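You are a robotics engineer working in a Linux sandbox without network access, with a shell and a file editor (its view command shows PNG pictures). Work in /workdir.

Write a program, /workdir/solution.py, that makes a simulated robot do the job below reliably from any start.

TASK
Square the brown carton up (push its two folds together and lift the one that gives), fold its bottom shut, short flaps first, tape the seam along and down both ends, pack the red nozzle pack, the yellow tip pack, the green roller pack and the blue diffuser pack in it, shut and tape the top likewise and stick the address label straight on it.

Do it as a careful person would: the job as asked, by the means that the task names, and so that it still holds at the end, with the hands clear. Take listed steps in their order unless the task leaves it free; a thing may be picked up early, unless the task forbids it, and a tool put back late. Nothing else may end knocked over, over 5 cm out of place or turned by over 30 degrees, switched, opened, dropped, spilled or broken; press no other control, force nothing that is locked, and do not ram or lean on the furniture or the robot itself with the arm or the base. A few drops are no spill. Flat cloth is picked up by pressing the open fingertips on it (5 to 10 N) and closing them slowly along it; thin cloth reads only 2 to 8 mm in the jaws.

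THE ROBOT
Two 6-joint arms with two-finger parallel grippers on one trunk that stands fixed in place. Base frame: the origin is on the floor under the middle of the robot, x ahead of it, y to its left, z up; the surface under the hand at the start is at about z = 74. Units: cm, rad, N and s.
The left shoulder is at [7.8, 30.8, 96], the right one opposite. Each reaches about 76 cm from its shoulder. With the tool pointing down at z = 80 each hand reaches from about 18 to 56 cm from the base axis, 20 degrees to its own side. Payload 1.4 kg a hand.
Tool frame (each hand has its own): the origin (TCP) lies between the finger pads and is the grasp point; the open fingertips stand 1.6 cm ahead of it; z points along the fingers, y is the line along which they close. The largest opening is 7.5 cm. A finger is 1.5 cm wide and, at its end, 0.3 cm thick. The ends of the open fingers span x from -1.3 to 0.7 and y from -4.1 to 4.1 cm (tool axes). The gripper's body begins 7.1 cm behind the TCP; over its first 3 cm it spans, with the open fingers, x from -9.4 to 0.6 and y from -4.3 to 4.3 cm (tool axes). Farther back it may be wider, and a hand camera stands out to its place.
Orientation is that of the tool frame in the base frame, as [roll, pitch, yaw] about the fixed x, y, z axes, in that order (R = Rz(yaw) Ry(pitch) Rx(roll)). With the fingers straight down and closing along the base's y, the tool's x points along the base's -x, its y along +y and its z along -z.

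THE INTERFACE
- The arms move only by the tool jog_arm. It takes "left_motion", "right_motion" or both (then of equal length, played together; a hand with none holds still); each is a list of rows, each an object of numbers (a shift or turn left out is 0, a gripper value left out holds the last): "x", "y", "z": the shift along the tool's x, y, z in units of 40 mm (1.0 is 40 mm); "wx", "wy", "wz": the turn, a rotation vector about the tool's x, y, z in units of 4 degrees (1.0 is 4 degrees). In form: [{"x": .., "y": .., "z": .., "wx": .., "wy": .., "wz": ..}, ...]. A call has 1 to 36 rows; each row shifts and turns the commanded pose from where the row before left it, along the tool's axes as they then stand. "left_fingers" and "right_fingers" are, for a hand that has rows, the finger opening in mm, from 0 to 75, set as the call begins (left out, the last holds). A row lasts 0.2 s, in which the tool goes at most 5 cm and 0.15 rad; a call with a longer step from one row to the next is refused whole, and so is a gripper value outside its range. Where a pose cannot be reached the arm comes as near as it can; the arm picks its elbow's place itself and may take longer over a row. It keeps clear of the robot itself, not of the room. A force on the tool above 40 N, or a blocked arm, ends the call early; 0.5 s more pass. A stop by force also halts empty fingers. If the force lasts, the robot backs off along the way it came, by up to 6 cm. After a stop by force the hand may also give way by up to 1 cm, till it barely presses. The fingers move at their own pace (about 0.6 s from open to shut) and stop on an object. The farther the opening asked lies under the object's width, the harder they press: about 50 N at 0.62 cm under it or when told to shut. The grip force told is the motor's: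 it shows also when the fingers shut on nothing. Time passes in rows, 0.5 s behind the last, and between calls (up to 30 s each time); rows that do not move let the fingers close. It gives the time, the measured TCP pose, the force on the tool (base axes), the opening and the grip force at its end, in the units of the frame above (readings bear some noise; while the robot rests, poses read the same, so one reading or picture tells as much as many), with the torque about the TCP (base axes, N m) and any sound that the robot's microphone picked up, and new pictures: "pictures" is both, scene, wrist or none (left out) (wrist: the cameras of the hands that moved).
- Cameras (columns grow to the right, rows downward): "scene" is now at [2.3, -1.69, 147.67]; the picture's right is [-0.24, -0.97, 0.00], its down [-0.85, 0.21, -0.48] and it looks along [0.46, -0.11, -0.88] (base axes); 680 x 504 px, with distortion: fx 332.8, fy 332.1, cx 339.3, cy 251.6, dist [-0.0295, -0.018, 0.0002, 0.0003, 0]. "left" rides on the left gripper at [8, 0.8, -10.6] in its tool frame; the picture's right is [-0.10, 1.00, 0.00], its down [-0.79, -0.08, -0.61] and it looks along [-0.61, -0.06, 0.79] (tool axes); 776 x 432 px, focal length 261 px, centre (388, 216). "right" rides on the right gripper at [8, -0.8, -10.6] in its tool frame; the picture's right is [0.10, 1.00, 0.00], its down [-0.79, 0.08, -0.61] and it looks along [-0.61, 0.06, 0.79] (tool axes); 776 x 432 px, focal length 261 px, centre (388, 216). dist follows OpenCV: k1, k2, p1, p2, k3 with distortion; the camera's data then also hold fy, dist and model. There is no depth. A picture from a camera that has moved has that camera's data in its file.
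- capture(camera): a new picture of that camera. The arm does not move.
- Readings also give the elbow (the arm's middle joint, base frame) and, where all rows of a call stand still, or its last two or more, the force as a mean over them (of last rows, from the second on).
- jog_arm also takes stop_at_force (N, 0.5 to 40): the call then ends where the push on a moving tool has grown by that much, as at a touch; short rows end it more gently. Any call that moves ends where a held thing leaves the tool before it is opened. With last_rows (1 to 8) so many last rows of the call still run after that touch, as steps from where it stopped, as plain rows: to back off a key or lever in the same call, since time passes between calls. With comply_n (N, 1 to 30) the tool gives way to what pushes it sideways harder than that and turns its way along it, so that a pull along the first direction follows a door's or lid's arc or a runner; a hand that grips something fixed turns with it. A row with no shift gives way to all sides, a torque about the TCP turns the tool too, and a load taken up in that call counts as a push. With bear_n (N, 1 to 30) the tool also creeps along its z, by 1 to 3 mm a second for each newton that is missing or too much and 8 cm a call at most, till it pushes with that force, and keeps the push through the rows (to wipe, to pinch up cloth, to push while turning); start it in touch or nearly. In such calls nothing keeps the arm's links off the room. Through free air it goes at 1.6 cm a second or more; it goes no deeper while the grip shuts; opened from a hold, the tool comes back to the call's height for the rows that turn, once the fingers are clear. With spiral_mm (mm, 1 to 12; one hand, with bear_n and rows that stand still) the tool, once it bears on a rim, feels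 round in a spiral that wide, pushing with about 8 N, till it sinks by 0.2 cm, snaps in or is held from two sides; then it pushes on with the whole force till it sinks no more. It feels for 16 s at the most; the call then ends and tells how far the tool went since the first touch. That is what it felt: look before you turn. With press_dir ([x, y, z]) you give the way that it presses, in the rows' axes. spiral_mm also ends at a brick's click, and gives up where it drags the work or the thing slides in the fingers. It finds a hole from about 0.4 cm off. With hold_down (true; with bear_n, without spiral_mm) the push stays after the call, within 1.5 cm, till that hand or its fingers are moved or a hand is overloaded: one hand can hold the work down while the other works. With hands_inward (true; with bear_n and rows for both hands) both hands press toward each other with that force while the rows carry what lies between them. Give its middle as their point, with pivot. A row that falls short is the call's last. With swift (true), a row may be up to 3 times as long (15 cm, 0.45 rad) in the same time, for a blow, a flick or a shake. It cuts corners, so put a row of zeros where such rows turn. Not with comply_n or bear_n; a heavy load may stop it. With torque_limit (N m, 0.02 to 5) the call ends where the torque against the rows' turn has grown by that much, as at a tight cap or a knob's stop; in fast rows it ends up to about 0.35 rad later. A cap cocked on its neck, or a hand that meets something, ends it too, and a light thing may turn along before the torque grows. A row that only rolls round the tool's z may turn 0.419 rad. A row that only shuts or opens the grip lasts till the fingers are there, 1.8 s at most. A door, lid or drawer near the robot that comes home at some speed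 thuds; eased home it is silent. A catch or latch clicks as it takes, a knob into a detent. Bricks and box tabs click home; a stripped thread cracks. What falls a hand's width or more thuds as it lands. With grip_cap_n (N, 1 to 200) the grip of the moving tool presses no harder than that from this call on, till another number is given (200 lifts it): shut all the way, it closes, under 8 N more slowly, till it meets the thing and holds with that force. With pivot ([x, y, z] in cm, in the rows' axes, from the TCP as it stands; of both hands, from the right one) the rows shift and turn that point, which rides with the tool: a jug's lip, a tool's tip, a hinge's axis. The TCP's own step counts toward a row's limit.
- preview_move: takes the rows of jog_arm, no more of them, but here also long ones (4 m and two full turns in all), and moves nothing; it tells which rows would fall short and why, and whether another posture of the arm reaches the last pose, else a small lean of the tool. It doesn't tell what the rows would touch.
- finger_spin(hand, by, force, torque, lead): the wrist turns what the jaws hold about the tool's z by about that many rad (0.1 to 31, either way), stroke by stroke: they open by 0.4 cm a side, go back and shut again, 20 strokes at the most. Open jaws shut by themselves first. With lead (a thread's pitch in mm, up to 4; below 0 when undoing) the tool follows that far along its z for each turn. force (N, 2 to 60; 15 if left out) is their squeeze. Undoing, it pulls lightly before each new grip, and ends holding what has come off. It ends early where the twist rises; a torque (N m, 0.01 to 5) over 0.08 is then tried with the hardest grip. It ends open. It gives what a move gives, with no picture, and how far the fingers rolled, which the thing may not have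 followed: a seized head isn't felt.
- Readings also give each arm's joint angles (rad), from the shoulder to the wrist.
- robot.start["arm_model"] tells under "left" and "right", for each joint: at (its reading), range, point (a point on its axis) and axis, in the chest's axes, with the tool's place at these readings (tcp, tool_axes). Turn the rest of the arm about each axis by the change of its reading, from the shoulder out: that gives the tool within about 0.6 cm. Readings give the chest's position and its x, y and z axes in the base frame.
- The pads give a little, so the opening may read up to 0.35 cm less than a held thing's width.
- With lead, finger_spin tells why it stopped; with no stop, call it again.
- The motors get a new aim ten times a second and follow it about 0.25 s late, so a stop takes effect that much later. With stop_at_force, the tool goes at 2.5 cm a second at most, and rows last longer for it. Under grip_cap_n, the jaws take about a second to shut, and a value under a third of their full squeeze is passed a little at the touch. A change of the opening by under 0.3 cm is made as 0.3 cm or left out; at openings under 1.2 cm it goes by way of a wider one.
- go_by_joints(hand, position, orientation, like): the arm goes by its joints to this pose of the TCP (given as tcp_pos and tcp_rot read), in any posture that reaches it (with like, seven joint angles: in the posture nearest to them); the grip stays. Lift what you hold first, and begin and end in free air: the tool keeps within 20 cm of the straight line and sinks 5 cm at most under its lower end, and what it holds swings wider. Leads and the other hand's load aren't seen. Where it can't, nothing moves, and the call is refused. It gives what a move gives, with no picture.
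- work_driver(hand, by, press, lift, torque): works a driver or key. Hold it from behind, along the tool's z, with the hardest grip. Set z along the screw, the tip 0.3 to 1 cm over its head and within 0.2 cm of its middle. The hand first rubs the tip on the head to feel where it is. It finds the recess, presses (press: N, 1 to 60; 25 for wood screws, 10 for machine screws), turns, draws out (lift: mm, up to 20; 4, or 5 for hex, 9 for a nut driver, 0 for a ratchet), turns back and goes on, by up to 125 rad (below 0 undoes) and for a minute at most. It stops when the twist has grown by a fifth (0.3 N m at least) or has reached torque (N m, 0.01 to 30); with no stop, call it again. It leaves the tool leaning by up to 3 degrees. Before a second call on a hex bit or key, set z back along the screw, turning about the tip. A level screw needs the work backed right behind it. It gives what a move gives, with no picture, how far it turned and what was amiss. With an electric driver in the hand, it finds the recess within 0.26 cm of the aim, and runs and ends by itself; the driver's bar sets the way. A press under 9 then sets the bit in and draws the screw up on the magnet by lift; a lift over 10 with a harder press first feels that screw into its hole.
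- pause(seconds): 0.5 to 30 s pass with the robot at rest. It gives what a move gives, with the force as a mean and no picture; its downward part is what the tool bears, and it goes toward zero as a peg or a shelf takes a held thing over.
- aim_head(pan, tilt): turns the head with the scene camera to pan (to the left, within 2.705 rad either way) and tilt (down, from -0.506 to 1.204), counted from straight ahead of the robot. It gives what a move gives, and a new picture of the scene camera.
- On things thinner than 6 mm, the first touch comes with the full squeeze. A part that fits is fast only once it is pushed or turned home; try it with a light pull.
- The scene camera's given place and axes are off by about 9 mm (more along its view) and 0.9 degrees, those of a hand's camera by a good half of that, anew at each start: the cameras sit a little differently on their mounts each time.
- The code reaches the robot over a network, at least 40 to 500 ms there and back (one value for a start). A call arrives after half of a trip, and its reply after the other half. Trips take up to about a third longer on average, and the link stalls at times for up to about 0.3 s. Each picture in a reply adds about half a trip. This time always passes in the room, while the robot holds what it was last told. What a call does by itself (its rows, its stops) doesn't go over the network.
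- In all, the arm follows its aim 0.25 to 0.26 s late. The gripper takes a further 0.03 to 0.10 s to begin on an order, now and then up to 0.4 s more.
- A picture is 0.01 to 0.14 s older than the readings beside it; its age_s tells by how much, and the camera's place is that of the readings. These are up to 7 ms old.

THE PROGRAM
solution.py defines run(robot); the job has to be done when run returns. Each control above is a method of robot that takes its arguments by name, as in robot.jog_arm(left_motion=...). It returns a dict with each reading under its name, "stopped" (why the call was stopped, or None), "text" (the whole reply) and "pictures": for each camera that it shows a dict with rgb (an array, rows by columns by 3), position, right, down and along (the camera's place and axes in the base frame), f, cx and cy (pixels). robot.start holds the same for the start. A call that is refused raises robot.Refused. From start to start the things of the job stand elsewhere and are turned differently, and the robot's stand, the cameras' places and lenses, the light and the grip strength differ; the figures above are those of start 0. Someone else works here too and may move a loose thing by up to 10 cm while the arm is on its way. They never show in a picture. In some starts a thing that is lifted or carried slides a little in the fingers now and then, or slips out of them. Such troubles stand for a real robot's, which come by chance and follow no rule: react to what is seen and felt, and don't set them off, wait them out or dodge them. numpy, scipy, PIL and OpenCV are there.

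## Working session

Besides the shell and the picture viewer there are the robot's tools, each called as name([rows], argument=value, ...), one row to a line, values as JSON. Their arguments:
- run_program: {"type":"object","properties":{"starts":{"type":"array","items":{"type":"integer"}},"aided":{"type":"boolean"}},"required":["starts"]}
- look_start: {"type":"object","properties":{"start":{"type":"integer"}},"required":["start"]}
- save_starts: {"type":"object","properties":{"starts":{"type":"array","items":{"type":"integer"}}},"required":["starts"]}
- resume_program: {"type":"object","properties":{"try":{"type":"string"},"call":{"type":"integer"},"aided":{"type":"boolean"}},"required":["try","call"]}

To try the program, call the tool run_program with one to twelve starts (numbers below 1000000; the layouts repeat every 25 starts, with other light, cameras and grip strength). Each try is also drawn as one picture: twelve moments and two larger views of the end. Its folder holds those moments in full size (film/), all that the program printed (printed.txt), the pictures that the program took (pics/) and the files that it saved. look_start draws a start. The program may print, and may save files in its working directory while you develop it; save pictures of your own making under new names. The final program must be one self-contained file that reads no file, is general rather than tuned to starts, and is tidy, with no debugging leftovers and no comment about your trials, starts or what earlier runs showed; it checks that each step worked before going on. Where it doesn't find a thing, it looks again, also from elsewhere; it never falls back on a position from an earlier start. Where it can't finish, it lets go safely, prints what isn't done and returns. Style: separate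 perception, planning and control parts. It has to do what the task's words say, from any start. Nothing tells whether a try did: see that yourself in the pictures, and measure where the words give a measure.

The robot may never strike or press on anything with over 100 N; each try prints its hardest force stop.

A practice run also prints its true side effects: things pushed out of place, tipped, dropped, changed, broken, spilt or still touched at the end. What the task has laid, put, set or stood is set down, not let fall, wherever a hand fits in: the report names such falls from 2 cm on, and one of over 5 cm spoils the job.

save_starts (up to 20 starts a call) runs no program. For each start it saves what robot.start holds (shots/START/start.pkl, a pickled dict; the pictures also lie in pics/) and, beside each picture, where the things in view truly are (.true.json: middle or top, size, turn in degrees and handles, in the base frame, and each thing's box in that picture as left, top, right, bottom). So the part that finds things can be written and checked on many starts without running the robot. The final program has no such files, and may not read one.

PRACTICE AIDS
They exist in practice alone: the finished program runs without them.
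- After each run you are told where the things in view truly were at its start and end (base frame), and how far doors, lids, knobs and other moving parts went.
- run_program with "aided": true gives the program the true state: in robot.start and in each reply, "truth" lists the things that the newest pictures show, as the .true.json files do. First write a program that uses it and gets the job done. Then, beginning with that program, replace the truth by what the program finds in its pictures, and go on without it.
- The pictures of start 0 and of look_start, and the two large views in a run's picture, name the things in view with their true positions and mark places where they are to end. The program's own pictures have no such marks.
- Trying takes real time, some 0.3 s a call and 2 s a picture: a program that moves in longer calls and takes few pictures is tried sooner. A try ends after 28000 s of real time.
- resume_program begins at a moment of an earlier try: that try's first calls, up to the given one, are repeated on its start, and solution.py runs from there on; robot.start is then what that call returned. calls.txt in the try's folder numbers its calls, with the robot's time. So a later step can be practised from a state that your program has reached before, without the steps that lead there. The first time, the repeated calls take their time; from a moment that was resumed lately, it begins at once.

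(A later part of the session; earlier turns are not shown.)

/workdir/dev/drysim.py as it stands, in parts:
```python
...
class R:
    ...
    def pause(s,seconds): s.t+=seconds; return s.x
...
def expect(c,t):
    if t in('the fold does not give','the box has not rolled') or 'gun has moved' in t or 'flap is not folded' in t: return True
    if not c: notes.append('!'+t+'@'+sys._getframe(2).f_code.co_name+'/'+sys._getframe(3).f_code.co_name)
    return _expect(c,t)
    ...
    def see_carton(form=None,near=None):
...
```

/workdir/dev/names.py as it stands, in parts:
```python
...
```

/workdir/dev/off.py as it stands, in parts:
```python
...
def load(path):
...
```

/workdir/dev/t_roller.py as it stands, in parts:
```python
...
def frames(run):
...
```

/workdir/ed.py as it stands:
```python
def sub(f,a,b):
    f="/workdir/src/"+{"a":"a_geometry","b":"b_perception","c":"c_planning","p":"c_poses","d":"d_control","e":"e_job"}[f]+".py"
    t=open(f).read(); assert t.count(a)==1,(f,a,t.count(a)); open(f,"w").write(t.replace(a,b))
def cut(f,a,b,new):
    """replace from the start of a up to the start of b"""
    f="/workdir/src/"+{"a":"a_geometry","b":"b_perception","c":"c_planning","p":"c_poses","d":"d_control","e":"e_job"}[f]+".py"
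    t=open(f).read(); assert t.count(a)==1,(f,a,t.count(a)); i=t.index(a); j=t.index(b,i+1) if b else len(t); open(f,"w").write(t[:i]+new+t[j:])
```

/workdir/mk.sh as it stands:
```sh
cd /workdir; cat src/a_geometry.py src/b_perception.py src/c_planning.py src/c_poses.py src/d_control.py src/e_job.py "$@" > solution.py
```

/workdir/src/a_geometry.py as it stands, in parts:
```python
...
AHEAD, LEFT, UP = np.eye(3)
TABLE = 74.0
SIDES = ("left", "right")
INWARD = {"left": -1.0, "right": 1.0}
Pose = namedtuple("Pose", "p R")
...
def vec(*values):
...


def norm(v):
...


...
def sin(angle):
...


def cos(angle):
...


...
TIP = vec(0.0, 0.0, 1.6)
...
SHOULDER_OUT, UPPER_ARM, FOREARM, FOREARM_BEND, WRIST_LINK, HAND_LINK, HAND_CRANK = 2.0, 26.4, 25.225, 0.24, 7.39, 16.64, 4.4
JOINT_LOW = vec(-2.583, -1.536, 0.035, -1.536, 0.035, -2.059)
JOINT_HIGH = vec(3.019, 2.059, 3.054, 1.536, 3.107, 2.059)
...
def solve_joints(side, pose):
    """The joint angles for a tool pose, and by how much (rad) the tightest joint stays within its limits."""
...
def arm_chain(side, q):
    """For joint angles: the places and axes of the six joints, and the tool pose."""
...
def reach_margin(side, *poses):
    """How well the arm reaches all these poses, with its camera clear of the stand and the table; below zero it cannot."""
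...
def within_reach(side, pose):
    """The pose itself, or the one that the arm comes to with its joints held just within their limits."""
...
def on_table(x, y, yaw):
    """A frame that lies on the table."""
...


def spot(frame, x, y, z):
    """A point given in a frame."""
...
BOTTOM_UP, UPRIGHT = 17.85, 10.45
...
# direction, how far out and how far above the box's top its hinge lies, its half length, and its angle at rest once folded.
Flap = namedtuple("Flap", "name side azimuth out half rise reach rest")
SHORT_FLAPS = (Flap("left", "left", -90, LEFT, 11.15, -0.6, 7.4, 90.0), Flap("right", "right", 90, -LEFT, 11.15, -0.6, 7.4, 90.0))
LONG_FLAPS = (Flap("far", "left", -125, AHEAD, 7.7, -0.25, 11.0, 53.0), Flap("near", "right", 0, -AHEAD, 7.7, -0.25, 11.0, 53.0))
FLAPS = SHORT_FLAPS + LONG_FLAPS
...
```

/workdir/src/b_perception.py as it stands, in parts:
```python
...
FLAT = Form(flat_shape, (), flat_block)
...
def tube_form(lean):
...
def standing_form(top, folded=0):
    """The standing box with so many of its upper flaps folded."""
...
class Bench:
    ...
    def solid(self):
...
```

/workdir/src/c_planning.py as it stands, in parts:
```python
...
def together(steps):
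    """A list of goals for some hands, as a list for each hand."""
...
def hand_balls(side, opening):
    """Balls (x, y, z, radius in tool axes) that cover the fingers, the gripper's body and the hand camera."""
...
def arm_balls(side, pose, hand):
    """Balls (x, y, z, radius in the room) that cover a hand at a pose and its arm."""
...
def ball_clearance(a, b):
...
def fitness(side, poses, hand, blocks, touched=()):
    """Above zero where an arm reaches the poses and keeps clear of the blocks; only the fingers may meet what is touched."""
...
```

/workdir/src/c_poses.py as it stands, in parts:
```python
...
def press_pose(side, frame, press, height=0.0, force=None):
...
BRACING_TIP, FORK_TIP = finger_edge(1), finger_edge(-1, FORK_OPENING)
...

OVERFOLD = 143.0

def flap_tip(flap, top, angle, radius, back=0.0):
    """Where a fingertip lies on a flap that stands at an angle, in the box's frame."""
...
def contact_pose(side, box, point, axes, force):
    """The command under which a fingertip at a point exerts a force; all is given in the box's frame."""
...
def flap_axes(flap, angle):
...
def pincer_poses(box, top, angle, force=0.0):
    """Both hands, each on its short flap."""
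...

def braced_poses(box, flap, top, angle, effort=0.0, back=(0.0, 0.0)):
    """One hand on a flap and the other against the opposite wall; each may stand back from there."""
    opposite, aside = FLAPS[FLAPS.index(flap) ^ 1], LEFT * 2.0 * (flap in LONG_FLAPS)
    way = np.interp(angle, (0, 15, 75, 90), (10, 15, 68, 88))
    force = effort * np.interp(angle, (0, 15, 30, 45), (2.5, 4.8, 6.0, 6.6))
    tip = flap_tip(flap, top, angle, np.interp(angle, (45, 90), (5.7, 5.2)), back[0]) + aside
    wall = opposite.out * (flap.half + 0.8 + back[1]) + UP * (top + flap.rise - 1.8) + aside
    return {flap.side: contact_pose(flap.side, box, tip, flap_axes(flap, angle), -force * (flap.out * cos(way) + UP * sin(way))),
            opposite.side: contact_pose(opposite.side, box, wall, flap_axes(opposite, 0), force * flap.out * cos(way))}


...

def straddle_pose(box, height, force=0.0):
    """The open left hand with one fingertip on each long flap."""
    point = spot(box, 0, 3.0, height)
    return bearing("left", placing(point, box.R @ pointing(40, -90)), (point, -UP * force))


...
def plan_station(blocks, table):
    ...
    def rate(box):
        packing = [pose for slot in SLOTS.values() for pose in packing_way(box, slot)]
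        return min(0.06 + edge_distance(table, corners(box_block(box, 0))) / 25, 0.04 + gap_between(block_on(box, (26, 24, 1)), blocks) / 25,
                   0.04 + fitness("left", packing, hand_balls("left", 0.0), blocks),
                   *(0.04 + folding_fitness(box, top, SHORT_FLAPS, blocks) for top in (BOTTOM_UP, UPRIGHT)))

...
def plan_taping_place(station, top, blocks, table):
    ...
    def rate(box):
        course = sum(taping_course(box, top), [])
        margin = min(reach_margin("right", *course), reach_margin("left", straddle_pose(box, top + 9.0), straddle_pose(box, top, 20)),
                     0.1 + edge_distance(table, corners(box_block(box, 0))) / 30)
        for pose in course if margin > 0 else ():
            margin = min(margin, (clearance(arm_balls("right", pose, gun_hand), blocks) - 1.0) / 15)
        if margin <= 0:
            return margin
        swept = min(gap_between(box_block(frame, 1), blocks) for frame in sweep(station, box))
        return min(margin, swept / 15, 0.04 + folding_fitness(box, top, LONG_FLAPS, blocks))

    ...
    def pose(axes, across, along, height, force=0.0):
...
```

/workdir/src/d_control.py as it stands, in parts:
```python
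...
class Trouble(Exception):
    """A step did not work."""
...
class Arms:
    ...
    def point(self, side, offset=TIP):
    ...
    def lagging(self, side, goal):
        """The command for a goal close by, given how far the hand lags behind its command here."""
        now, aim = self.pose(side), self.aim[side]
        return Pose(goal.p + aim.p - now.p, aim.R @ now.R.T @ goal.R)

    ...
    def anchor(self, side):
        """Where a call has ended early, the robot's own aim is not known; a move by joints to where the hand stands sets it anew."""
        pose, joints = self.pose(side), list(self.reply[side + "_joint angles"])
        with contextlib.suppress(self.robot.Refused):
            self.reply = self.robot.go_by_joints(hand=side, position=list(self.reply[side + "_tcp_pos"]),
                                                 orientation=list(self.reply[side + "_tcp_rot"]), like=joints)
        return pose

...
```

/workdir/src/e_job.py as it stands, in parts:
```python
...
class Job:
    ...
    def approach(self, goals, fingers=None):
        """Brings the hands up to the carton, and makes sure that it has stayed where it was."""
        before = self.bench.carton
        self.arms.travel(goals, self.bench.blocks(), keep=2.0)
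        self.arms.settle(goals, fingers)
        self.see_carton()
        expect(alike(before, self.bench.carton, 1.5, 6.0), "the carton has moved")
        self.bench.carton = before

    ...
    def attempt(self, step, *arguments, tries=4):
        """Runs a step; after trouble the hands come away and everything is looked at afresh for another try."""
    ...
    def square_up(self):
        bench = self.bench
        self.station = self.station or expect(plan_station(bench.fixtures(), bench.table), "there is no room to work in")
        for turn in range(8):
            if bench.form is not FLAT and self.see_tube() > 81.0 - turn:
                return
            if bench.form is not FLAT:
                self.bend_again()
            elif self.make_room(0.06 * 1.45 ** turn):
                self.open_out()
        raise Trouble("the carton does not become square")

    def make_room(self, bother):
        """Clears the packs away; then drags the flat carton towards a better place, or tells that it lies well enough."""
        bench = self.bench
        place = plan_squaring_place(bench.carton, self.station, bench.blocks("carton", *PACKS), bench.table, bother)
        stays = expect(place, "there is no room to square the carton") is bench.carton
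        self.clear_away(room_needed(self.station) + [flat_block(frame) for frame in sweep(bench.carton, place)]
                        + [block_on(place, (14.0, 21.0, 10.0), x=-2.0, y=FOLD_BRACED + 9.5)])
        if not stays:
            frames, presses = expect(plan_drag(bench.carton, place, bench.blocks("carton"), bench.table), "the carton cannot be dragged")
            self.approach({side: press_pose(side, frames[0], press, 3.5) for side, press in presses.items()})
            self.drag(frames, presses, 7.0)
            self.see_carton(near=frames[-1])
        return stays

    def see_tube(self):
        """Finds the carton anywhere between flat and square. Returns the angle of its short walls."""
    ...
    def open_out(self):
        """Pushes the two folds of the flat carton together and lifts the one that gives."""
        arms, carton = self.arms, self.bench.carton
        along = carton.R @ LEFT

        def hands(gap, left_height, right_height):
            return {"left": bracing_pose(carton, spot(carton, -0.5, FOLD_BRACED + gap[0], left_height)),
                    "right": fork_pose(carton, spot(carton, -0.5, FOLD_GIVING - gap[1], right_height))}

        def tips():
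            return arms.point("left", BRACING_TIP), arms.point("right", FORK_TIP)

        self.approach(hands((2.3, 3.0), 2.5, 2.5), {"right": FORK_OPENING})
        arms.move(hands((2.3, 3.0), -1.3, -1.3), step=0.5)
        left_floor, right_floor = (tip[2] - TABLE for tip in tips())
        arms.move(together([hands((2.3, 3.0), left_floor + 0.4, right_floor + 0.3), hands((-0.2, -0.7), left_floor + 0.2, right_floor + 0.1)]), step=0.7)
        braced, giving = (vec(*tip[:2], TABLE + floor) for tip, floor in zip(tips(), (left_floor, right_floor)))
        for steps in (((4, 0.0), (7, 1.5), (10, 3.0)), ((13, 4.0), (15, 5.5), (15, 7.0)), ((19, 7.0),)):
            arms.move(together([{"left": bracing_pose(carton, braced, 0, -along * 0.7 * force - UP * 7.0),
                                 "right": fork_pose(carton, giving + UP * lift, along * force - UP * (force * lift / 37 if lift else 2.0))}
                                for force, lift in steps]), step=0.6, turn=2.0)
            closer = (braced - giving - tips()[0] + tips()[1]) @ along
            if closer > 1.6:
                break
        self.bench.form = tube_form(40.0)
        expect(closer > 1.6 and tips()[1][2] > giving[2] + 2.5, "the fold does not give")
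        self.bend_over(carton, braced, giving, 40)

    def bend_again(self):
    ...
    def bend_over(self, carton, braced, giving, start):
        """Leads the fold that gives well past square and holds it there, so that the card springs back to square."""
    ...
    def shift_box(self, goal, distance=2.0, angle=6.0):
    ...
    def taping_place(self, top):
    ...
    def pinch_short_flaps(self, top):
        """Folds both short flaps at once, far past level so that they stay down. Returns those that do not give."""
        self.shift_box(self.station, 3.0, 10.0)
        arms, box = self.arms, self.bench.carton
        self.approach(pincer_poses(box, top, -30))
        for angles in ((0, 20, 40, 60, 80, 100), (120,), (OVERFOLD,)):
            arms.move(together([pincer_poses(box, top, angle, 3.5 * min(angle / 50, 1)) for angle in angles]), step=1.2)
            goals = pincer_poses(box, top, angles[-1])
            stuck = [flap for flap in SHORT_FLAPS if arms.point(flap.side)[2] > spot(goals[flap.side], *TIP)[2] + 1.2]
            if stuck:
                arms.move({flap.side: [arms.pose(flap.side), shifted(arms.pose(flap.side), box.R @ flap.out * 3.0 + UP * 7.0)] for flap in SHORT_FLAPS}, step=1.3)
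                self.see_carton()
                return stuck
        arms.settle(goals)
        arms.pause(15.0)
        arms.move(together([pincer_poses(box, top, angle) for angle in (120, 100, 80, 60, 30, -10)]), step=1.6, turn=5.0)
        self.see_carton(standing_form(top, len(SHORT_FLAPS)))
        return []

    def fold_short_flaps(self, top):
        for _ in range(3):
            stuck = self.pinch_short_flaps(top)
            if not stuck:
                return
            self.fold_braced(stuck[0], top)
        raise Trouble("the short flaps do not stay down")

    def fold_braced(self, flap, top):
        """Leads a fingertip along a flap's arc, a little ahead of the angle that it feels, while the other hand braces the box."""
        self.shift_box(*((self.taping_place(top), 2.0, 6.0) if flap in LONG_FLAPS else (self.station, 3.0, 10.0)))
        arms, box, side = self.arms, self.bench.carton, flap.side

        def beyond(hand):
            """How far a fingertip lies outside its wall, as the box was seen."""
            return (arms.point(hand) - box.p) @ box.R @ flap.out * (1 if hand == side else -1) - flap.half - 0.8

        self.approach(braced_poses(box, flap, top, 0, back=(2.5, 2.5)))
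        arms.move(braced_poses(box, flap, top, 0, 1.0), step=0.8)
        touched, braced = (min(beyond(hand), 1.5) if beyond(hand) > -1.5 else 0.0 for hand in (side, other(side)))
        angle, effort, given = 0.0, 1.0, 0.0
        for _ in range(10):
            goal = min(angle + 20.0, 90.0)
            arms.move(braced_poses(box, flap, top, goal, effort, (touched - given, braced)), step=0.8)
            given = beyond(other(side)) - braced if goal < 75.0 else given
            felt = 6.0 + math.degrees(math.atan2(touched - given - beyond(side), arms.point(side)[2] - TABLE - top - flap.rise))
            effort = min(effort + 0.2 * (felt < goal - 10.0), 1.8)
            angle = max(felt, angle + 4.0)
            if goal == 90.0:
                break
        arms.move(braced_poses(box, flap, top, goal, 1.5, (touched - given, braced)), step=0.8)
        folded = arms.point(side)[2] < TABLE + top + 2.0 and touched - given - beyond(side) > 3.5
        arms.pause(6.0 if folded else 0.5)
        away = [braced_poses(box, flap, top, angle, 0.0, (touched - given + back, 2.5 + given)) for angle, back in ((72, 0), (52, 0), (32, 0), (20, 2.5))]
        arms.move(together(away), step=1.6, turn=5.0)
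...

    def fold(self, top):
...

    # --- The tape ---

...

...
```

```bash
cd /workdir; python3 - <<'E'
import pickle,numpy as np
np.set_printoptions(precision=2,suppress=True,linewidth=200)
L={e[0]:e for e in pickle.load(open('runs/094_start0/log.pkl','rb'))}
for n in (48,55,56,58,65,66,76,77,78,79,81,84,85):
    x=L[n][3]; print(n,np.array(x['right_tcp_pos']),'aim',L[n+1][4]['right'][0],np.array(x['right_joint angles']),np.array(x['right_tcp_rot']))
print(L[85][3]['text'][-400:])
E
grep -n "JOINT_LOW\|JOINT_HIGH\|JOINT_STIFFNESS" src/a_geometry.py | head -4; awk '/^def solve_joints/,/^def bearing/' src/a_geometry.py
```

```text
48 [ 44.69 -41.54  78.27] aim [ 44.58 -41.58  78.08] [-0.54  0.97  0.    1.36  0.92  0.88 -0.17] [2.45 0.   2.74]
55 [ 44.28 -37.92  82.54] aim [ 42.22 -31.58  84.28] [-0.48  0.85  0.    1.42  0.99  0.84 -0.1 ] [ 2.41 -0.06  2.73]
56 [ 49.8  -30.35  90.79] aim [ 42.22 -31.58  84.28] [-0.22  0.44  0.    1.7   0.55  1.07  0.29] [2.54 0.3  2.65]
58 [ 49.57 -30.24  90.84] aim [ 49.62 -30.18  90.8 ] [-0.22  0.44  0.    1.7   0.56  1.06  0.29] [2.53 0.29 2.65]
65 [ 53.   -39.86  76.68] aim [ 50.54 -38.3   77.12] [-0.41  1.49  0.    0.37  1.39  0.89 -0.23] [2.45 0.04 2.91]
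66 [ 53.23 -39.77  75.82] aim [ 50.54 -38.3   77.12] [-0.41  1.51  0.    0.36  1.37  0.89 -0.23] [2.45 0.05 2.91]
76 [ 52.14 -39.05  76.09] aim [ 50.56 -38.2   77.1 ] [-0.4   1.49  0.    0.41  1.4   0.89 -0.23] [ 2.44 -0.01  2.92]
77 [ 52.13 -38.79  75.34] aim [ 50.06 -37.81  75.86] [-0.4   1.51  0.    0.39  1.4   0.89 -0.23] [ 2.44 -0.01  2.92]
78 [ 51.7  -38.77  75.24] aim [ 49.5  -37.65  74.68] [-0.41  1.51  0.    0.41  1.41  0.87 -0.23] [ 2.42 -0.04  2.91]
79 [ 52.4  -39.34  74.45] aim [ 49.5  -37.65  74.68] [-0.42  1.6   0.    0.26  1.44  0.85 -0.21] [ 2.41 -0.01  2.88]
81 [ 49.98 -38.44  71.63] aim [ 52.4  -39.34  74.45] [-0.42  1.75  0.    0.1   1.56  0.85 -0.2 ] [ 2.4  -0.13  2.88]
84 [ 53.62 -40.04  75.29] aim [ 53.08 -39.83  74.48] [-0.44  1.68  0.    0.07  1.48  0.79 -0.2 ] [2.35 0.05 2.85]
85 [ 52.66 -41.23  75.7 ] aim [ 53.08 -39.83  74.48] [-0.46  1.67  0.    0.06  1.52  0.84 -0.19] [2.4  0.02 2.83]
as the arm can: row 2 (row 2: joint 3, 4 at its end (1 is at the shoulder); short by 2.6 cm and 0.052 rad)
left joints allow a turn about the tool's z of: [3.142, -1.047]
right joints allow a turn about the tool's z of: [0.524, 0.0]
chest position: [0.01, 0.01, 96.02]
chest axes: [[1.0, 0.0, 0.0], [0.0, 1.0, 0.0], [0.0, 0.0, 1.0]]
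head pan, tilt: [0.002, 0.998]
stops so far: 4, the hardest at 40 N
120:JOINT_LOW = vec(-2.583, -1.536, 0.035, -1.536, 0.035, -2.059)
121:JOINT_HIGH = vec(3.019, 2.059, 3.054, 1.536, 3.107, 2.059)
122:JOINT_STIFFNESS = vec(80, 80, 80, 10, 10, 10)
142:    return q, min((q - JOINT_LOW).min(), (JOINT_HIGH - q).min(), (UPPER_ARM + FOREARM - span) / 12.0)
def solve_joints(side, pose):
    """The joint angles for a tool pose, and by how much (rad) the tightest joint stays within its limits."""
    m = INWARD[side]
    wrist = pose.p - HAND_LINK * pose.R[:, 2] - HAND_CRANK * pose.R[:, 0] - SHOULDER[side]
    pan = math.atan2(wrist[1], wrist[0])
    local = rot_z(-math.degrees(pan)) @ pose.R
    bend = math.asin(min(1.0, max(-1.0, -local[1, 2])))
    pitch = (math.atan2(local[0, 2], local[2, 2]) + 1.0) % (2 * math.pi) - 1.0
    roll = math.atan2(local[1, 0], local[1, 1])
    out = math.hypot(wrist[0], wrist[1]) - SHOULDER_OUT - WRIST_LINK * math.sin(pitch)
    high = wrist[2] - WRIST_LINK * math.cos(pitch)
    span = math.hypot(out, high)
    elbow = math.acos(min(1.0, max(-1.0, (span ** 2 - UPPER_ARM ** 2 - FOREARM ** 2) / (2 * UPPER_ARM * FOREARM))))
    lift = math.atan2(out, high) - math.atan2(FOREARM * math.sin(elbow), UPPER_ARM + FOREARM * math.cos(elbow))
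    q = vec(m * pan, lift, elbow + FOREARM_BEND, pitch - lift - elbow - FOREARM_BEND, math.pi / 2 + m * bend, m * roll)
    return q, min((q - JOINT_LOW).min(), (JOINT_HIGH - q).min(), (UPPER_ARM + FOREARM - span) / 12.0)


def arm_chain(side, q):
    """For joint angles: the places and axes of the six joints, and the tool pose."""
    m = INWARD[side]
    plane = rot_z(math.degrees(m * q[0]))
    pitch = q[1] + q[2] + q[3]
    places = [SHOULDER[side], SHOULDER[side] + SHOULDER_OUT * plane[:, 0]]
    for length, angle in ((UPPER_ARM, q[1]), (FOREARM, q[1] + q[2] - FOREARM_BEND), (WRIST_LINK, pitch)):
        places.append(places[-1] + length * (math.sin(angle) * plane[:, 0] + math.cos(angle) * UP))
    wrist = plane @ rot_y(math.degrees(pitch))
    R = wrist @ rot_x(math.degrees(m * (q[4] - math.pi / 2))) @ rot_z(math.degrees(m * q[5]))
    axes = [m * UP, plane[:, 1], plane[:, 1], plane[:, 1], m * wrist[:, 0], m * R[:, 2]]
    tool = Pose(places[4] + HAND_LINK * R[:, 2] + HAND_CRANK * R[:, 0], R)
    return np.array(places + [places[4]]), np.array(axes), tool


def reach_margin(side, *poses):
    """How well the arm reaches all these poses, with its camera clear of the stand and the table; below zero it cannot."""
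    least = np.inf
    for pose in poses:
        x, _, z = pose.p + pose.R @ (CAMERA_HEAD * vec(1, -INWARD[side], 1))
        room = min(math.hypot(max(x - STAND_FRONT, 0), max(z - STAND_TOP, 0)) - 3.0, z - TABLE - 3.5)
        least = min(least, solve_joints(side, pose)[1], room / 12.0)
    return least


def within_reach(side, pose):
    """The pose itself, or the one that the arm comes to with its joints held just within their limits."""
    q, margin = solve_joints(side, pose)
    if margin > 0.01:
        return pose
    q[2] = max(q[2], FOREARM_BEND + 0.12)
    return arm_chain(side, np.clip(q, JOINT_LOW + 0.012, JOINT_HIGH - 0.012))[2]


def bearing(side, pose, *loads):
```

```bash
cd /workdir; cat > /tmp/e5.py <<'E'
from ed import sub,cut
cut('a','''    q, margin = solve_joints(side, pose)
    if margin > 0.01:''','def bearing','''    q, margin = solve_joints(side, pose)
    if margin > 0.01 and q[2] > STRAIGHTEST:
        return pose
    q[1] -= max(STRAIGHTEST - q[2], 0) / 2
    q[3] -= max(STRAIGHTEST - q[2], 0) / 2
    q[2] = max(q[2], STRAIGHTEST)
    return arm_chain(side, np.clip(q, JOINT_LOW + 0.012, JOINT_HIGH - 0.012))[2]


''')
sub('a','JOINT_STIFFNESS = vec(80, 80, 80, 10, 10, 10)\n','JOINT_STIFFNESS = vec(80, 80, 80, 10, 10, 10)\nSTRAIGHTEST = FOREARM_BEND + 0.22\n')
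cut('d','''        pose, joints = self.pose(side), list(''','''        return pose

    def move''','''        pose = within_reach(side, self.pose(side))
        with contextlib.suppress(self.robot.Refused):
            self.reply = self.robot.go_by_joints(hand=side, position=pose.p.tolist(), orientation=Rotation.from_matrix(pose.R).as_euler("xyz").tolist(),
                                                 like=np.insert(solve_joints(side, pose)[0], 2, 0.0).tolist())
''')
sub('d','''                now, aim = self.pose(side), self.aim[side]
                if norm(goal.p - now.p) > tolerance''','''                now, aim, goal = self.pose(side), self.aim[side], within_reach(side, goal)
                if norm(goal.p - now.p) > tolerance''')
# popping
sub('e','((13, 4.0), (15, 5.5), (15, 7.0)), ((19, 7.0),)):','((13, 4.0), (15, 5.5), (15, 7.0)), ((19, 7.0),), ((22, 6.0),)):')
sub('e','''        braced, giving = (vec(*tip[:2], TABLE + floor) for tip, floor in zip(tips(), (left_floor, right_floor)))
''','''        braced, giving = (vec(*tip[:2], TABLE + floor) for tip, floor in zip(tips(), (left_floor, right_floor)))
        flat = apart()
''')
sub('e','''            return arms.point("left", BRACING_TIP), arms.point("right", FORK_TIP)
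''','''            return arms.point("left", BRACING_TIP), arms.point("right", FORK_TIP)

        def apart():
            return (arms.pose("left").p - arms.pose("right").p) @ along
''')
cut('e','''            closer = (braced - giving''','''        self.bend_over(carton, braced, giving, 40)''','''            if apart() < flat - 2.1:
                break
        self.bench.form = tube_form(40.0)
        expect(apart() < flat - 2.1 and tips()[1][2] > giving[2] + 2.5, "the fold does not give")
''')
cut('e','''            if bench.form is not FLAT and self.see_tube() > 81.0 - turn:''','''        raise Trouble("the carton does not become square")''','''            lean = 0.0 if bench.form is FLAT else self.see_tube()
            if lean > 81.0 - turn:
                return
            if lean > 45.0 or self.make_room(0.06 * 1.45 ** turn):
                self.open_out() if bench.form is FLAT else self.bend_again()
''')
sub('e','''press_pose(side, frames[0], press, 3.5) for side''','''press_pose(side, frames[0], press, 2.8 + 2 * bench.solid().half[2]) for side''')
sub('e','''        before = self.bench.carton
''','''        before = self.bench.carton
        expect(min(reach_margin(side, goal) for side, goal in goals.items()) > -0.05, "the carton is out of reach")
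''')
# flaps
cut('p','def braced_poses(','def straddle_pose','''def pair_of(flap):
    return SHORT_FLAPS if flap in SHORT_FLAPS else LONG_FLAPS


def folding_poses(box, flaps, top, angle, effort=0.0, back=(0.0, 0.0)):
    """The hands on two opposite flaps, or on one flap and against the opposite wall; each may stand back from there."""
    way = np.interp(angle, (0, 15, 75, 90), (10, 15, 68, 88))
    force = effort * np.interp(angle, (0, 15, 30, 45), (2.5, 4.8, 6.0, 6.6))
    poses = {}
    for flap, gap in zip(pair_of(flaps[0]), back):
        if flap in flaps:
            aside = LEFT * (2.0 - INWARD[flap.side] * np.interp(angle, (35, 70), (0.0, 2.2))) * (flap in LONG_FLAPS)
            tip = flap_tip(flap, top, angle, np.interp(angle, (45, 90), (5.7, 5.2)), gap) + aside
            poses[flap.side] = contact_pose(flap.side, box, tip, flap_axes(flap, angle), -force * (flap.out * cos(way) + UP * sin(way)))
        else:
            wall = flap.out * (flap.half + 0.8 + gap) + UP * (top + flap.rise - 1.8)
            poses[flap.side] = contact_pose(flap.side, box, wall, flap_axes(flap, 0), -force * flap.out * cos(way))
    return poses


def folding_fitness(box, top, choices, blocks):
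    steps = [folding_poses(box, flaps, top, *step) for flaps in choices for step in ((0, 0, (2.5, 2.5)), (45, 1), (90, 1.5))]
    return min(fitness(side, poses, hand_balls(side, 0.0), blocks) for side, poses in together(steps).items())


''')
sub('p','folding_fitness(box, top, SHORT_FLAPS, blocks)','folding_fitness(box, top, [[flap] for flap in SHORT_FLAPS], blocks)')
sub('p','folding_fitness(box, top, LONG_FLAPS, blocks)','folding_fitness(box, top, [LONG_FLAPS], blocks)')
sub('p','OVERFOLD = 143.0','''# The open jaws meet a short flap at two points, which keeps the tube from shearing.
OVERFOLD, SQUARING_OPENING = 143.0, 7.0''')
sub('e','''        self.approach(pincer_poses(box, top, -30))
        for angles in ((0, 20, 40, 60, 80, 100), (120,), (OVERFOLD,)):
            arms.move(together([pincer_poses(box, top, angle, 3.5 * min(angle / 50, 1)) for angle in angles]), step=1.2)
''','''        self.approach(pincer_poses(box, top, -35), dict.fromkeys(SIDES, SQUARING_OPENING))
        for angles, opening in (((0, 20, 40, 60, 80, 100), SQUARING_OPENING), ((120,), 3.0), ((OVERFOLD,), 3.0)):
            arms.move(together([pincer_poses(box, top, angle, 3.5 * min(angle / 50, 1)) for angle in angles]), step=1.2, fingers=dict.fromkeys(SIDES, opening))
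''')
sub('e','self.fold_braced(stuck[0], top)','self.lead_flaps(stuck[:1], top)')
cut('e','    def fold_braced(','    # --- The tape ---','''    def fold_long_flaps(self, top):
        self.shift_box(self.taping_place(top))
        self.lead_flaps(LONG_FLAPS, top)

    def lead_flaps(self, flaps, top):
        """Leads a fingertip along the arc of each flap, a little ahead of the angle that is felt; a hand with no flap braces the box."""
        arms, box, pair = self.arms, self.bench.carton, pair_of(flaps[0])
        folding = np.array([flap in flaps for flap in pair])

        def beyond():
            """How far the fingertips lie outside their walls, as the box was seen."""
            return np.array([(arms.point(flap.side) - box.p) @ box.R @ flap.out - flap.half - 0.8 for flap in pair])

        def arc():
            """How far the folding fingertips have come in, and how high they are over the hinges."""
            return (touched - beyond()).sum() / len(flaps), np.mean([arms.point(flap.side)[2] - TABLE - top - flap.rise for flap in flaps])

        self.approach(folding_poses(box, flaps, top, 0, back=(2.5, 2.5)), dict.fromkeys(SIDES, SQUARING_OPENING * (pair is SHORT_FLAPS)))
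        arms.move(folding_poses(box, flaps, top, 0, 0.8), step=0.8)
        touched = np.clip(beyond(), -1.0, 1.5)
        angle, effort, given = 0.0, 1.0, 0.0
        for _ in range(10):
            goal = min(angle + 20.0, 90.0)
            arms.move(folding_poses(box, flaps, top, goal, effort, touched - given * folding), step=0.8)
            given = (beyond() - touched)[~folding].sum() if goal < 75.0 else given
            felt = 6.0 + math.degrees(math.atan2(*arc()))
            effort = min(effort + 0.2 * (felt < goal - 10.0), 1.8)
            angle = max(felt, angle + 4.0)
            if goal == 90.0:
                break
        arms.move(folding_poses(box, flaps, top, goal, 1.5, touched - given * folding), step=0.8)
        folded = arc()[0] > 3.5 and all(arms.point(flap.side)[2] < TABLE + top + 2.0 for flap in flaps)
        arms.pause(6.0 if folded else 0.5)
        away = [folding_poses(box, flaps, top, angle, 0.0, touched + np.where(folding, back - given, 2.5 + given))
                for angle, back in ((72, 0), (52, 0), (32, 0), (20, 2.5))]
        arms.move(together(away), step=1.6, turn=5.0)
        self.see_carton(standing_form(top, len(FLAPS)) if folded and pair is LONG_FLAPS else None)
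        expect(folded, "a flap does not fold")

    def fold(self, top):
        self.attempt(self.fold_short_flaps, top)
        self.attempt(self.fold_long_flaps, top)

''')
sub('a','Flap = namedtuple("Flap", "name side azimuth','Flap = namedtuple("Flap", "side azimuth')
for n in ('left','right','far','near'): sub('a','Flap("%s", "'%n,'Flap("')
E
python3 /tmp/e5.py; grep -n "flap.name\|Flap(" src/*.py | cut -c1-200; grep -n "^FLAT" src/b_perception.py; sed -i "s/or 'flap is not folded' in t/or 'flap does not fold' in t/" dev/drysim.py; cd dev; python3 drysim.py 7 | cut -c1-250;  cat > t_tmp.py <<'E'
from layouts import *
import pickle
L={e[0]:e for e in pickle.load(open('../runs/094_start0/log.pkl','rb'))}
for s in SIDES:
    x=L[48][3]; P=Pose(np.array(x[s+'_tcp_pos']),Rotation.from_euler('xyz',x[s+'_tcp_rot']).as_matrix()); print(solve_joints(s,P)[0].round(2),x[s+'_joint angles'])
box=on_table(44,-8,58)
for a,e in ((0,1),(30,1),(45,1.4),(60,1.4),(75,1.4),(90,1.5)):
    P=folding_poses(box,LONG_FLAPS,BOTTOM_UP,a,e); print(a,[(box.R.T@(spot(P[s],*TIP)-box.p)).round(1) for s in SIDES], round(ball_clearance(*[arm_balls(s,P[s],hand_balls(s,0.0)) for s in SIDES]),1))
E
python3 t_tmp.py
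```

```text
src/a_geometry.py:273:SHORT_FLAPS = (Flap("left", -90, LEFT, 11.15, -0.6, 7.4, 90.0), Flap("right", 90, -LEFT, 11.15, -0.6, 7.4, 90.0))
src/a_geometry.py:274:LONG_FLAPS = (Flap("left", -125, AHEAD, 7.7, -0.25, 11.0, 53.0), Flap("right", 0, -AHEAD, 7.7, -0.25, 11.0, 53.0))
330:FLAT = Form(flat_shape, (), flat_block)
7 OK 867s 307 calls 64 pics cpu 11 Ly(41,30,90) Lb(51,30,0) Lr(64,30,0) drag(41,-9,-3) carry[26. -5. 90.][ 0.62 -0.68 -0.41] shift(47,-9,57) shift(41,-4,-3) roll roll shift(47,-9,61)
[0.48 0.74 1.75 0.24 1.3  1.01] [0.48, 0.738, 0.0, 1.751, 0.246, 1.299, 1.007]
[-0.54  0.97  1.36  0.92  0.88 -0.17] [-0.539, 0.969, 0.0, 1.361, 0.918, 0.883, -0.173]
0 [array([ 7. ,  2.4, 23.2]), array([-7.6,  1.9, 23.9])] 12.2
30 [array([ 2.5,  3.7, 21.4]), array([-4.2,  2.1, 23.1])] 5.0
45 [array([ 0.6,  6. , 18.8]), array([-3.2,  1.9, 21.1])] 3.0
60 [array([ 0.9,  7.4, 16.7]), array([-3.5,  1.4, 18.7])] 3.5
75 [array([ 1.6,  8.1, 15. ]), array([-4. ,  1. , 16.5])] 2.6
90 [array([ 3.3,  8.3, 13.1]), array([-5.8,  1.5, 14.1])] 1.9
```

```bash
cd /workdir; ./mkdev.py
```

```text
(no output)
```

run_program(starts=[0,2,5,7], aided=true)

```text
start 0: the program ran to its end; ended at 316 s after 128 calls; force stops 0; side effects: none; picture: runs/095_start0/film.png
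truly, at the start (base frame, cm): brown carton middle [43.6, -23.1, 74.2], turned -72.0 degrees; red nozzle pack middle [43.4, -3.7, 75.5], turned 99.0 degrees; brown carton inside top [39.4, -24.6, 81.8], turned -72.0 degrees; yellow tip pack middle [39.0, 8.3, 75.4], turned -92.0 degrees; green roller pack middle [61.9, 4.9, 75.6], turned 133.0 degrees; blue diffuser pack middle [54.4, 15.4, 75.5], turned 33.0 degrees; address label middle [73.7, -6.7, 81.5], turned -87.0 degrees; brown carton left bottom flap middle [34.4, -22.5, 74.8], turned to 0.0 degrees (shut 90.0, open 0.0); brown carton front bottom flap middle [35.2, -25.9, 74.2], turned to 0.0 degrees (shut 90.0, open 0.0); brown carton left wall middle [42.5, -19.8, 74.8], turned to 2.0 degrees (shut 90.0, open 0.0); brown carton back bottom flap middle [39.9, -40.2, 75.1], turned to 0.0 degrees (shut 90.0, open 0.0); brown carton left top flap middle [50.6, -17.1, 74.8], turned to 0.0 degrees (shut 90.0, open 0.0); brown carton front top flap middle [52.0, -20.4, 74.2], turned to 0.0 degrees (shut 90.0, open 0.0); brown carton back wall middle [48.3, -37.4, 75.1], turned to 178.0 degrees (shut 90.0, open 0.0); brown carton back top flap middle [56.7, -34.6, 75.1], turned to 0.0 degrees (shut 90.0, open 0.0)
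truly, at the end (base frame, cm): brown carton middle [46.0, -7.2, 86.6], turned -17.0 degrees; red nozzle pack middle [50.9, 27.3, 75.5], turned 91.0 degrees; brown carton inside top [48.2, 0.2, 91.1], turned -17.0 degrees; yellow tip pack middle [41.0, 27.2, 75.4], turned -89.0 degrees; green roller pack middle [60.9, 27.4, 75.6], turned 130.0 degrees; blue diffuser pack middle [54.5, 15.6, 75.5], turned 32.0 degrees; address label middle [73.7, -6.7, 81.5], turned -87.0 degrees
truly, parts that move: brown carton left bottom flap turns from 90 (shut) to 0 (open) degrees: 0 at the start, 0 to 147.9 on the way, 89.6 at the end; brown carton front bottom flap turns from 90 (shut) to 0 (open) degrees: 0 at the start, -1.5 to 14.8 on the way, 1.5 at the end; brown carton left wall turns from 90 (shut) to 0 (open) degrees: 2 at the start, 2 to 134 on the way, 87.4 at the end; brown carton back bottom flap turns from 90 (shut) to 0 (open) degrees: 0 at the start, -18 to 90.3 on the way, 48.3 at the end; brown carton left top flap turns from 90 (shut) to 0 (open) degrees: 0 at the start, 0 to 0 on the way, 0 at the end; brown carton front top flap turns from 90 (shut) to 0 (open) degrees: 0 at the start, -2.8 to 8.6 on the way, -1.3 at the end; brown carton back wall turns from 90 (shut) to 0 (open) degrees: 178 at the start, 46 to 178 on the way, 92.6 at the end; brown carton back top flap turns from 90 (shut) to 0 (open) degrees: 0 at the start, -0.7 to 10.7 on the way, 1 at the end
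FAILED folding its bottom shut: the box cannot be shifted | 316 s, 128 calls, 41 pics | ['a flap does not fold @ lead_flaps < fold_long_flaps', 'the box cannot be shifted @ shift_box < fold_long_flaps', 'the box cannot be shifted @ shift_box < fold_long_flaps', 'the box cannot be shifted @ shift_box < fold_long_flaps']

start 2: the program ran to its end; ended at 319 s after 145 calls; force stops 0; side effects: none; picture: runs/095_start2/film.png
truly, at the start (base frame, cm): brown carton middle [45.6, -16.2, 74.2], turned -69.0 degrees; red nozzle pack middle [37.4, 7.6, 75.5], turned -107.0 degrees; brown carton inside top [41.5, -17.8, 81.8], turned -69.0 degrees; yellow tip pack middle [46.6, 3.6, 75.4], turned 39.0 degrees; green roller pack middle [45.5, 16.4, 75.6], turned -167.0 degrees; blue diffuser pack middle [56.9, 10.3, 75.5], turned -8.0 degrees; address label middle [67.9, 3.1, 81.5], turned -77.0 degrees; brown carton left bottom flap middle [36.4, -16.0, 74.8], turned to 0.0 degrees (shut 90.0, open 0.0); brown carton front bottom flap middle [37.4, -19.4, 74.2], turned to 0.0 degrees (shut 90.0, open 0.0); brown carton left wall middle [44.3, -12.9, 74.8], turned to 2.0 degrees (shut 90.0, open 0.0); brown carton back bottom flap middle [42.8, -33.4, 75.1], turned to 0.0 degrees (shut 90.0, open 0.0); brown carton back wall middle [51.1, -30.1, 75.1], turned to 178.0 degrees (shut 90.0, open 0.0); brown carton left top flap middle [52.3, -9.8, 74.8], turned to 0.0 degrees (shut 90.0, open 0.0); brown carton front top flap middle [53.9, -13.0, 74.2], turned to 0.0 degrees (shut 90.0, open 0.0); brown carton back top flap middle [59.4, -26.9, 75.1], turned to 0.0 degrees (shut 90.0, open 0.0)
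truly, at the end (base frame, cm): brown carton middle [33.5, 9.6, 86.4], turned -14.0 degrees; red nozzle pack middle [41.2, 37.2, 75.5], turned -86.0 degrees; brown carton inside top [35.1, 16.0, 92.3], turned -14.0 degrees; green roller pack middle [50.9, 38.3, 75.6], turned 93.0 degrees; blue diffuser pack middle [35.5, 28.3, 75.5], turned -42.0 degrees; address label middle [67.9, 3.1, 81.5], turned -77.0 degrees; brown carton left bottom flap middle [25.3, 17.6, 96.2], turned to -0.3 degrees (shut 90.0, open 0.0); brown carton left wall middle [25.8, 19.3, 87.9], turned to 79.8 degrees (shut 90.0, open 0.0); brown carton back bottom flap middle [39.4, 22.2, 98.2], turned to -9.5 degrees (shut 90.0, open 0.0); brown carton back wall middle [39.7, 23.4, 89.4], turned to 100.2 degrees (shut 90.0, open 0.0); brown carton left top flap middle [26.2, 20.9, 79.6], turned to 0.5 degrees (shut 90.0, open 0.0); brown carton back top flap middle [40.1, 25.1, 80.7], turned to 0.2 degrees (shut 90.0, open 0.0); brown carton front bottom flap middle [33.1, 7.8, 95.1], turned to -1.3 degrees (shut 90.0, open 0.0); brown carton front top flap middle [34.0, 11.5, 77.7], turned to 1.5 degrees (shut 90.0, open 0.0); brown carton right bottom flap middle [46.9, 12.1, 96.2], turned to 1.3 degrees (shut 90.0, open 0.0); brown carton right wall middle [47.5, 13.7, 87.9], turned to 79.8 degrees (shut 90.0, open 0.0)
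truly, parts that move: brown carton left bottom flap turns from 90 (shut) to 0 (open) degrees: 0 at the start, -0.3 to 6.7 on the way, -0.3 at the end; brown carton front bottom flap turns from 90 (shut) to 0 (open) degrees: 0 at the start, -3.7 to 1.3 on the way, -1.3 at the end; brown carton left wall turns from 90 (shut) to 0 (open) degrees: 2 at the start, 2 to 133.4 on the way, 79.8 at the end; brown carton back bottom flap turns from 90 (shut) to 0 (open) degrees: 0 at the start, -24.2 to 1.5 on the way, -9.5 at the end; brown carton back wall turns from 90 (shut) to 0 (open) degrees: 178 at the start, 46.6 to 178 on the way, 100.2 at the end; brown carton left top flap turns from 90 (shut) to 0 (open) degrees: 0 at the start, 0 to 0.5 on the way, 0.5 at the end; brown carton front top flap turns from 90 (shut) to 0 (open) degrees: 0 at the start, 0 to 1.5 on the way, 1.5 at the end; brown carton back top flap turns from 90 (shut) to 0 (open) degrees: 0 at the start, -1.7 to 0.2 on the way, 0.2 at the end
FAILED folding its bottom shut: the flap is not in the jaws | 319 s, 145 calls, 42 pics | ['the carton has moved @ approach < lead_flaps', 'the flap is not in the jaws @ carry_tube < shift_box', 'the flap is not in the jaws @ carry_tube < shift_box', 'the flap is not in the jaws @ carry_tube < shift_box']

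start 5: the program ran to its end; ended at 268 s after 114 calls; force stops 0; side effects: none; picture: runs/095_start5/film.png
truly, at the start (base frame, cm): brown carton middle [43.0, -13.4, 74.2], turned -96.0 degrees; red nozzle pack middle [39.0, 21.1, 75.5], turned -96.0 degrees; brown carton inside top [38.5, -13.0, 81.8], turned -96.0 degrees; yellow tip pack middle [34.0, 10.4, 75.4], turned -117.0 degrees; green roller pack middle [51.1, 8.7, 75.6], turned 92.0 degrees; blue diffuser pack middle [47.7, 25.8, 75.5], turned -115.0 degrees; address label middle [67.2, 13.6, 81.5], turned -99.0 degrees; brown carton left bottom flap middle [34.9, -9.1, 74.8], turned to 0.0 degrees (shut 90.0, open 0.0); brown carton front bottom flap middle [34.1, -12.5, 74.2], turned to 0.0 degrees (shut 90.0, open 0.0); brown carton left wall middle [43.3, -9.9, 74.8], turned to 2.0 degrees (shut 90.0, open 0.0); brown carton back bottom flap middle [32.7, -27.5, 75.1], turned to 0.0 degrees (shut 90.0, open 0.0); brown carton back wall middle [41.5, -28.3, 75.1], turned to 178.0 degrees (shut 90.0, open 0.0); brown carton left top flap middle [51.8, -10.7, 74.8], turned to 0.0 degrees (shut 90.0, open 0.0); brown carton front top flap middle [51.8, -14.3, 74.2], turned to 0.0 degrees (shut 90.0, open 0.0); brown carton back top flap middle [50.4, -29.2, 75.1], turned to 0.0 degrees (shut 90.0, open 0.0); red tape gun middle [56.8, -42.5, 76.9], turned 15.0 degrees
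truly, at the end (base frame, cm): brown carton middle [36.9, -9.5, 86.6], turned -25.0 degrees; red nozzle pack middle [63.1, 37.1, 75.5], turned -175.0 degrees; brown carton inside top [40.1, -2.5, 91.1], turned -25.0 degrees; yellow tip pack middle [50.8, 38.3, 75.4], turned 95.0 degrees; green roller pack middle [51.0, 30.1, 75.6], turned -16.0 degrees; blue diffuser pack middle [41.0, 37.6, 75.5], turned 95.0 degrees; address label middle [67.2, 13.6, 81.5], turned -99.0 degrees; brown carton front bottom flap middle [36.8, -9.6, 95.5], turned to -1.4 degrees (shut 90.0, open 0.0)
truly, parts that move: brown carton left bottom flap turns from 90 (shut) to 0 (open) degrees: 0 at the start, 0 to 4.6 on the way, 1.4 at the end; brown carton front bottom flap turns from 90 (shut) to 0 (open) degrees: 0 at the start, -3.5 to 0.5 on the way, -1.4 at the end; brown carton left wall turns from 90 (shut) to 0 (open) degrees: 2 at the start, 2 to 134.3 on the way, 47.3 at the end; brown carton back bottom flap turns from 90 (shut) to 0 (open) degrees: 0 at the start, -20 to 0.4 on the way, -5.7 at the end; brown carton back wall turns from 90 (shut) to 0 (open) degrees: 178 at the start, 45.7 to 178 on the way, 132.7 at the end; brown carton left top flap turns from 90 (shut) to 0 (open) degrees: 0 at the start, 0 to 0 on the way, -0 at the end; brown carton front top flap turns from 90 (shut) to 0 (open) degrees: 0 at the start, -1.1 to 4.7 on the way, -0.7 at the end; brown carton back top flap turns from 90 (shut) to 0 (open) degrees: 0 at the start, -0.4 to 0.1 on the way, -0.4 at the end
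FAILED folding its bottom shut: the carton is not seen as it should be | 268 s, 114 calls, 34 pics | ['the yellow pack has moved @ see_pack_below < take_pack', 'the carton is out of reach @ approach < lead_flaps', 'the carton is not seen as it should be @ see_carton < attempt']

start 7: the program ran to its end; ended at 765 s after 317 calls; force stops 0; side effects: none; picture: runs/095_start7/film.png
truly, at the start (base frame, cm): brown carton middle [47.1, -26.2, 74.2], turned -11.0 degrees; red nozzle pack middle [39.2, -2.4, 75.5], turned -101.0 degrees; brown carton inside top [46.3, -30.6, 81.8], turned -11.0 degrees; yellow tip pack middle [36.7, 19.0, 75.4], turned 133.0 degrees; green roller pack middle [51.5, 20.7, 75.6], turned 102.0 degrees; blue diffuser pack middle [46.3, 9.3, 75.5], turned 16.0 degrees; address label middle [61.9, 1.8, 81.5], turned -108.0 degrees; brown carton left wall middle [43.6, -25.6, 74.8], turned to 2.0 degrees (shut 90.0, open 0.0); brown carton left top flap middle [45.2, -17.2, 74.8], turned to 0.0 degrees (shut 90.0, open 0.0); brown carton left bottom flap middle [42.1, -33.9, 74.8], turned to 0.0 degrees (shut 90.0, open 0.0); brown carton front top flap middle [48.7, -17.5, 74.2], turned to 0.0 degrees (shut 90.0, open 0.0); brown carton front bottom flap middle [45.5, -35.0, 74.2], turned to 0.0 degrees (shut 90.0, open 0.0); brown carton back wall middle [61.8, -29.0, 75.1], turned to 178.0 degrees (shut 90.0, open 0.0); brown carton back top flap middle [63.5, -20.2, 75.1], turned to 0.0 degrees (shut 90.0, open 0.0); brown carton back bottom flap middle [60.2, -37.7, 75.1], turned to 0.0 degrees (shut 90.0, open 0.0); brown carton right top flap middle [66.8, -21.3, 74.4], turned to -0.0 degrees (shut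 90.0, open 0.0)
truly, at the end (base frame, cm): brown carton middle [33.9, -10.2, 86.6], turned -40.0 degrees; red nozzle pack middle [63.0, 17.6, 75.5], turned 0.0 degrees; brown carton inside top [38.9, -4.4, 91.1], turned -40.0 degrees; yellow tip pack middle [41.2, 27.7, 75.4], turned 91.0 degrees; green roller pack middle [51.5, 20.8, 75.6], turned 102.0 degrees; blue diffuser pack middle [57.8, 28.2, 75.5], turned -44.0 degrees; address label middle [61.9, 1.8, 81.5], turned -108.0 degrees; red tape gun middle [36.0, -65.5, 76.9], turned 14.0 degrees; brown carton front bottom flap middle [34.1, -10.0, 95.5], turned to 3.9 degrees (shut 90.0, open 0.0)
truly, parts that move: brown carton left wall turns from 90 (shut) to 0 (open) degrees: 2 at the start, 2 to 134.3 on the way, 87.6 at the end; brown carton left top flap turns from 90 (shut) to 0 (open) degrees: 0 at the start, 0 to 0.4 on the way, 0.3 at the end; brown carton left bottom flap turns from 90 (shut) to 0 (open) degrees: 0 at the start, 0 to 148.2 on the way, 85.9 at the end; brown carton front top flap turns from 90 (shut) to 0 (open) degrees: 0 at the start, -0.9 to 5.3 on the way, 1.4 at the end; brown carton front bottom flap turns from 90 (shut) to 0 (open) degrees: 0 at the start, 0 to 16.3 on the way, 3.9 at the end; brown carton back wall turns from 90 (shut) to 0 (open) degrees: 178 at the start, 45.7 to 178 on the way, 92.4 at the end; brown carton back top flap turns from 90 (shut) to 0 (open) degrees: 0 at the start, -1.1 to 5.6 on the way, -0.2 at the end; brown carton back bottom flap turns from 90 (shut) to 0 (open) degrees: 0 at the start, -17.9 to 90.3 on the way, 40.7 at the end
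FAILED taping its bottom: the carton has moved | 764 s, 317 calls, 75 pics | ['a flap does not fold @ lead_flaps < fold_long_flaps', 'the tape does not stick to the far end @ tape_first_end < tape', 'a move was stopped: stopped in row 2 (left hand): the held thing left the tool; the commanded pose is now the measured one @ send < <genexpr>', 'a move was stopped: stopped in row 3 (left hand): the held thing left the tool; the commanded pose is now the measured one @ send < <genexpr>', 'the carton has moved @ approach < squeeze_along']
```

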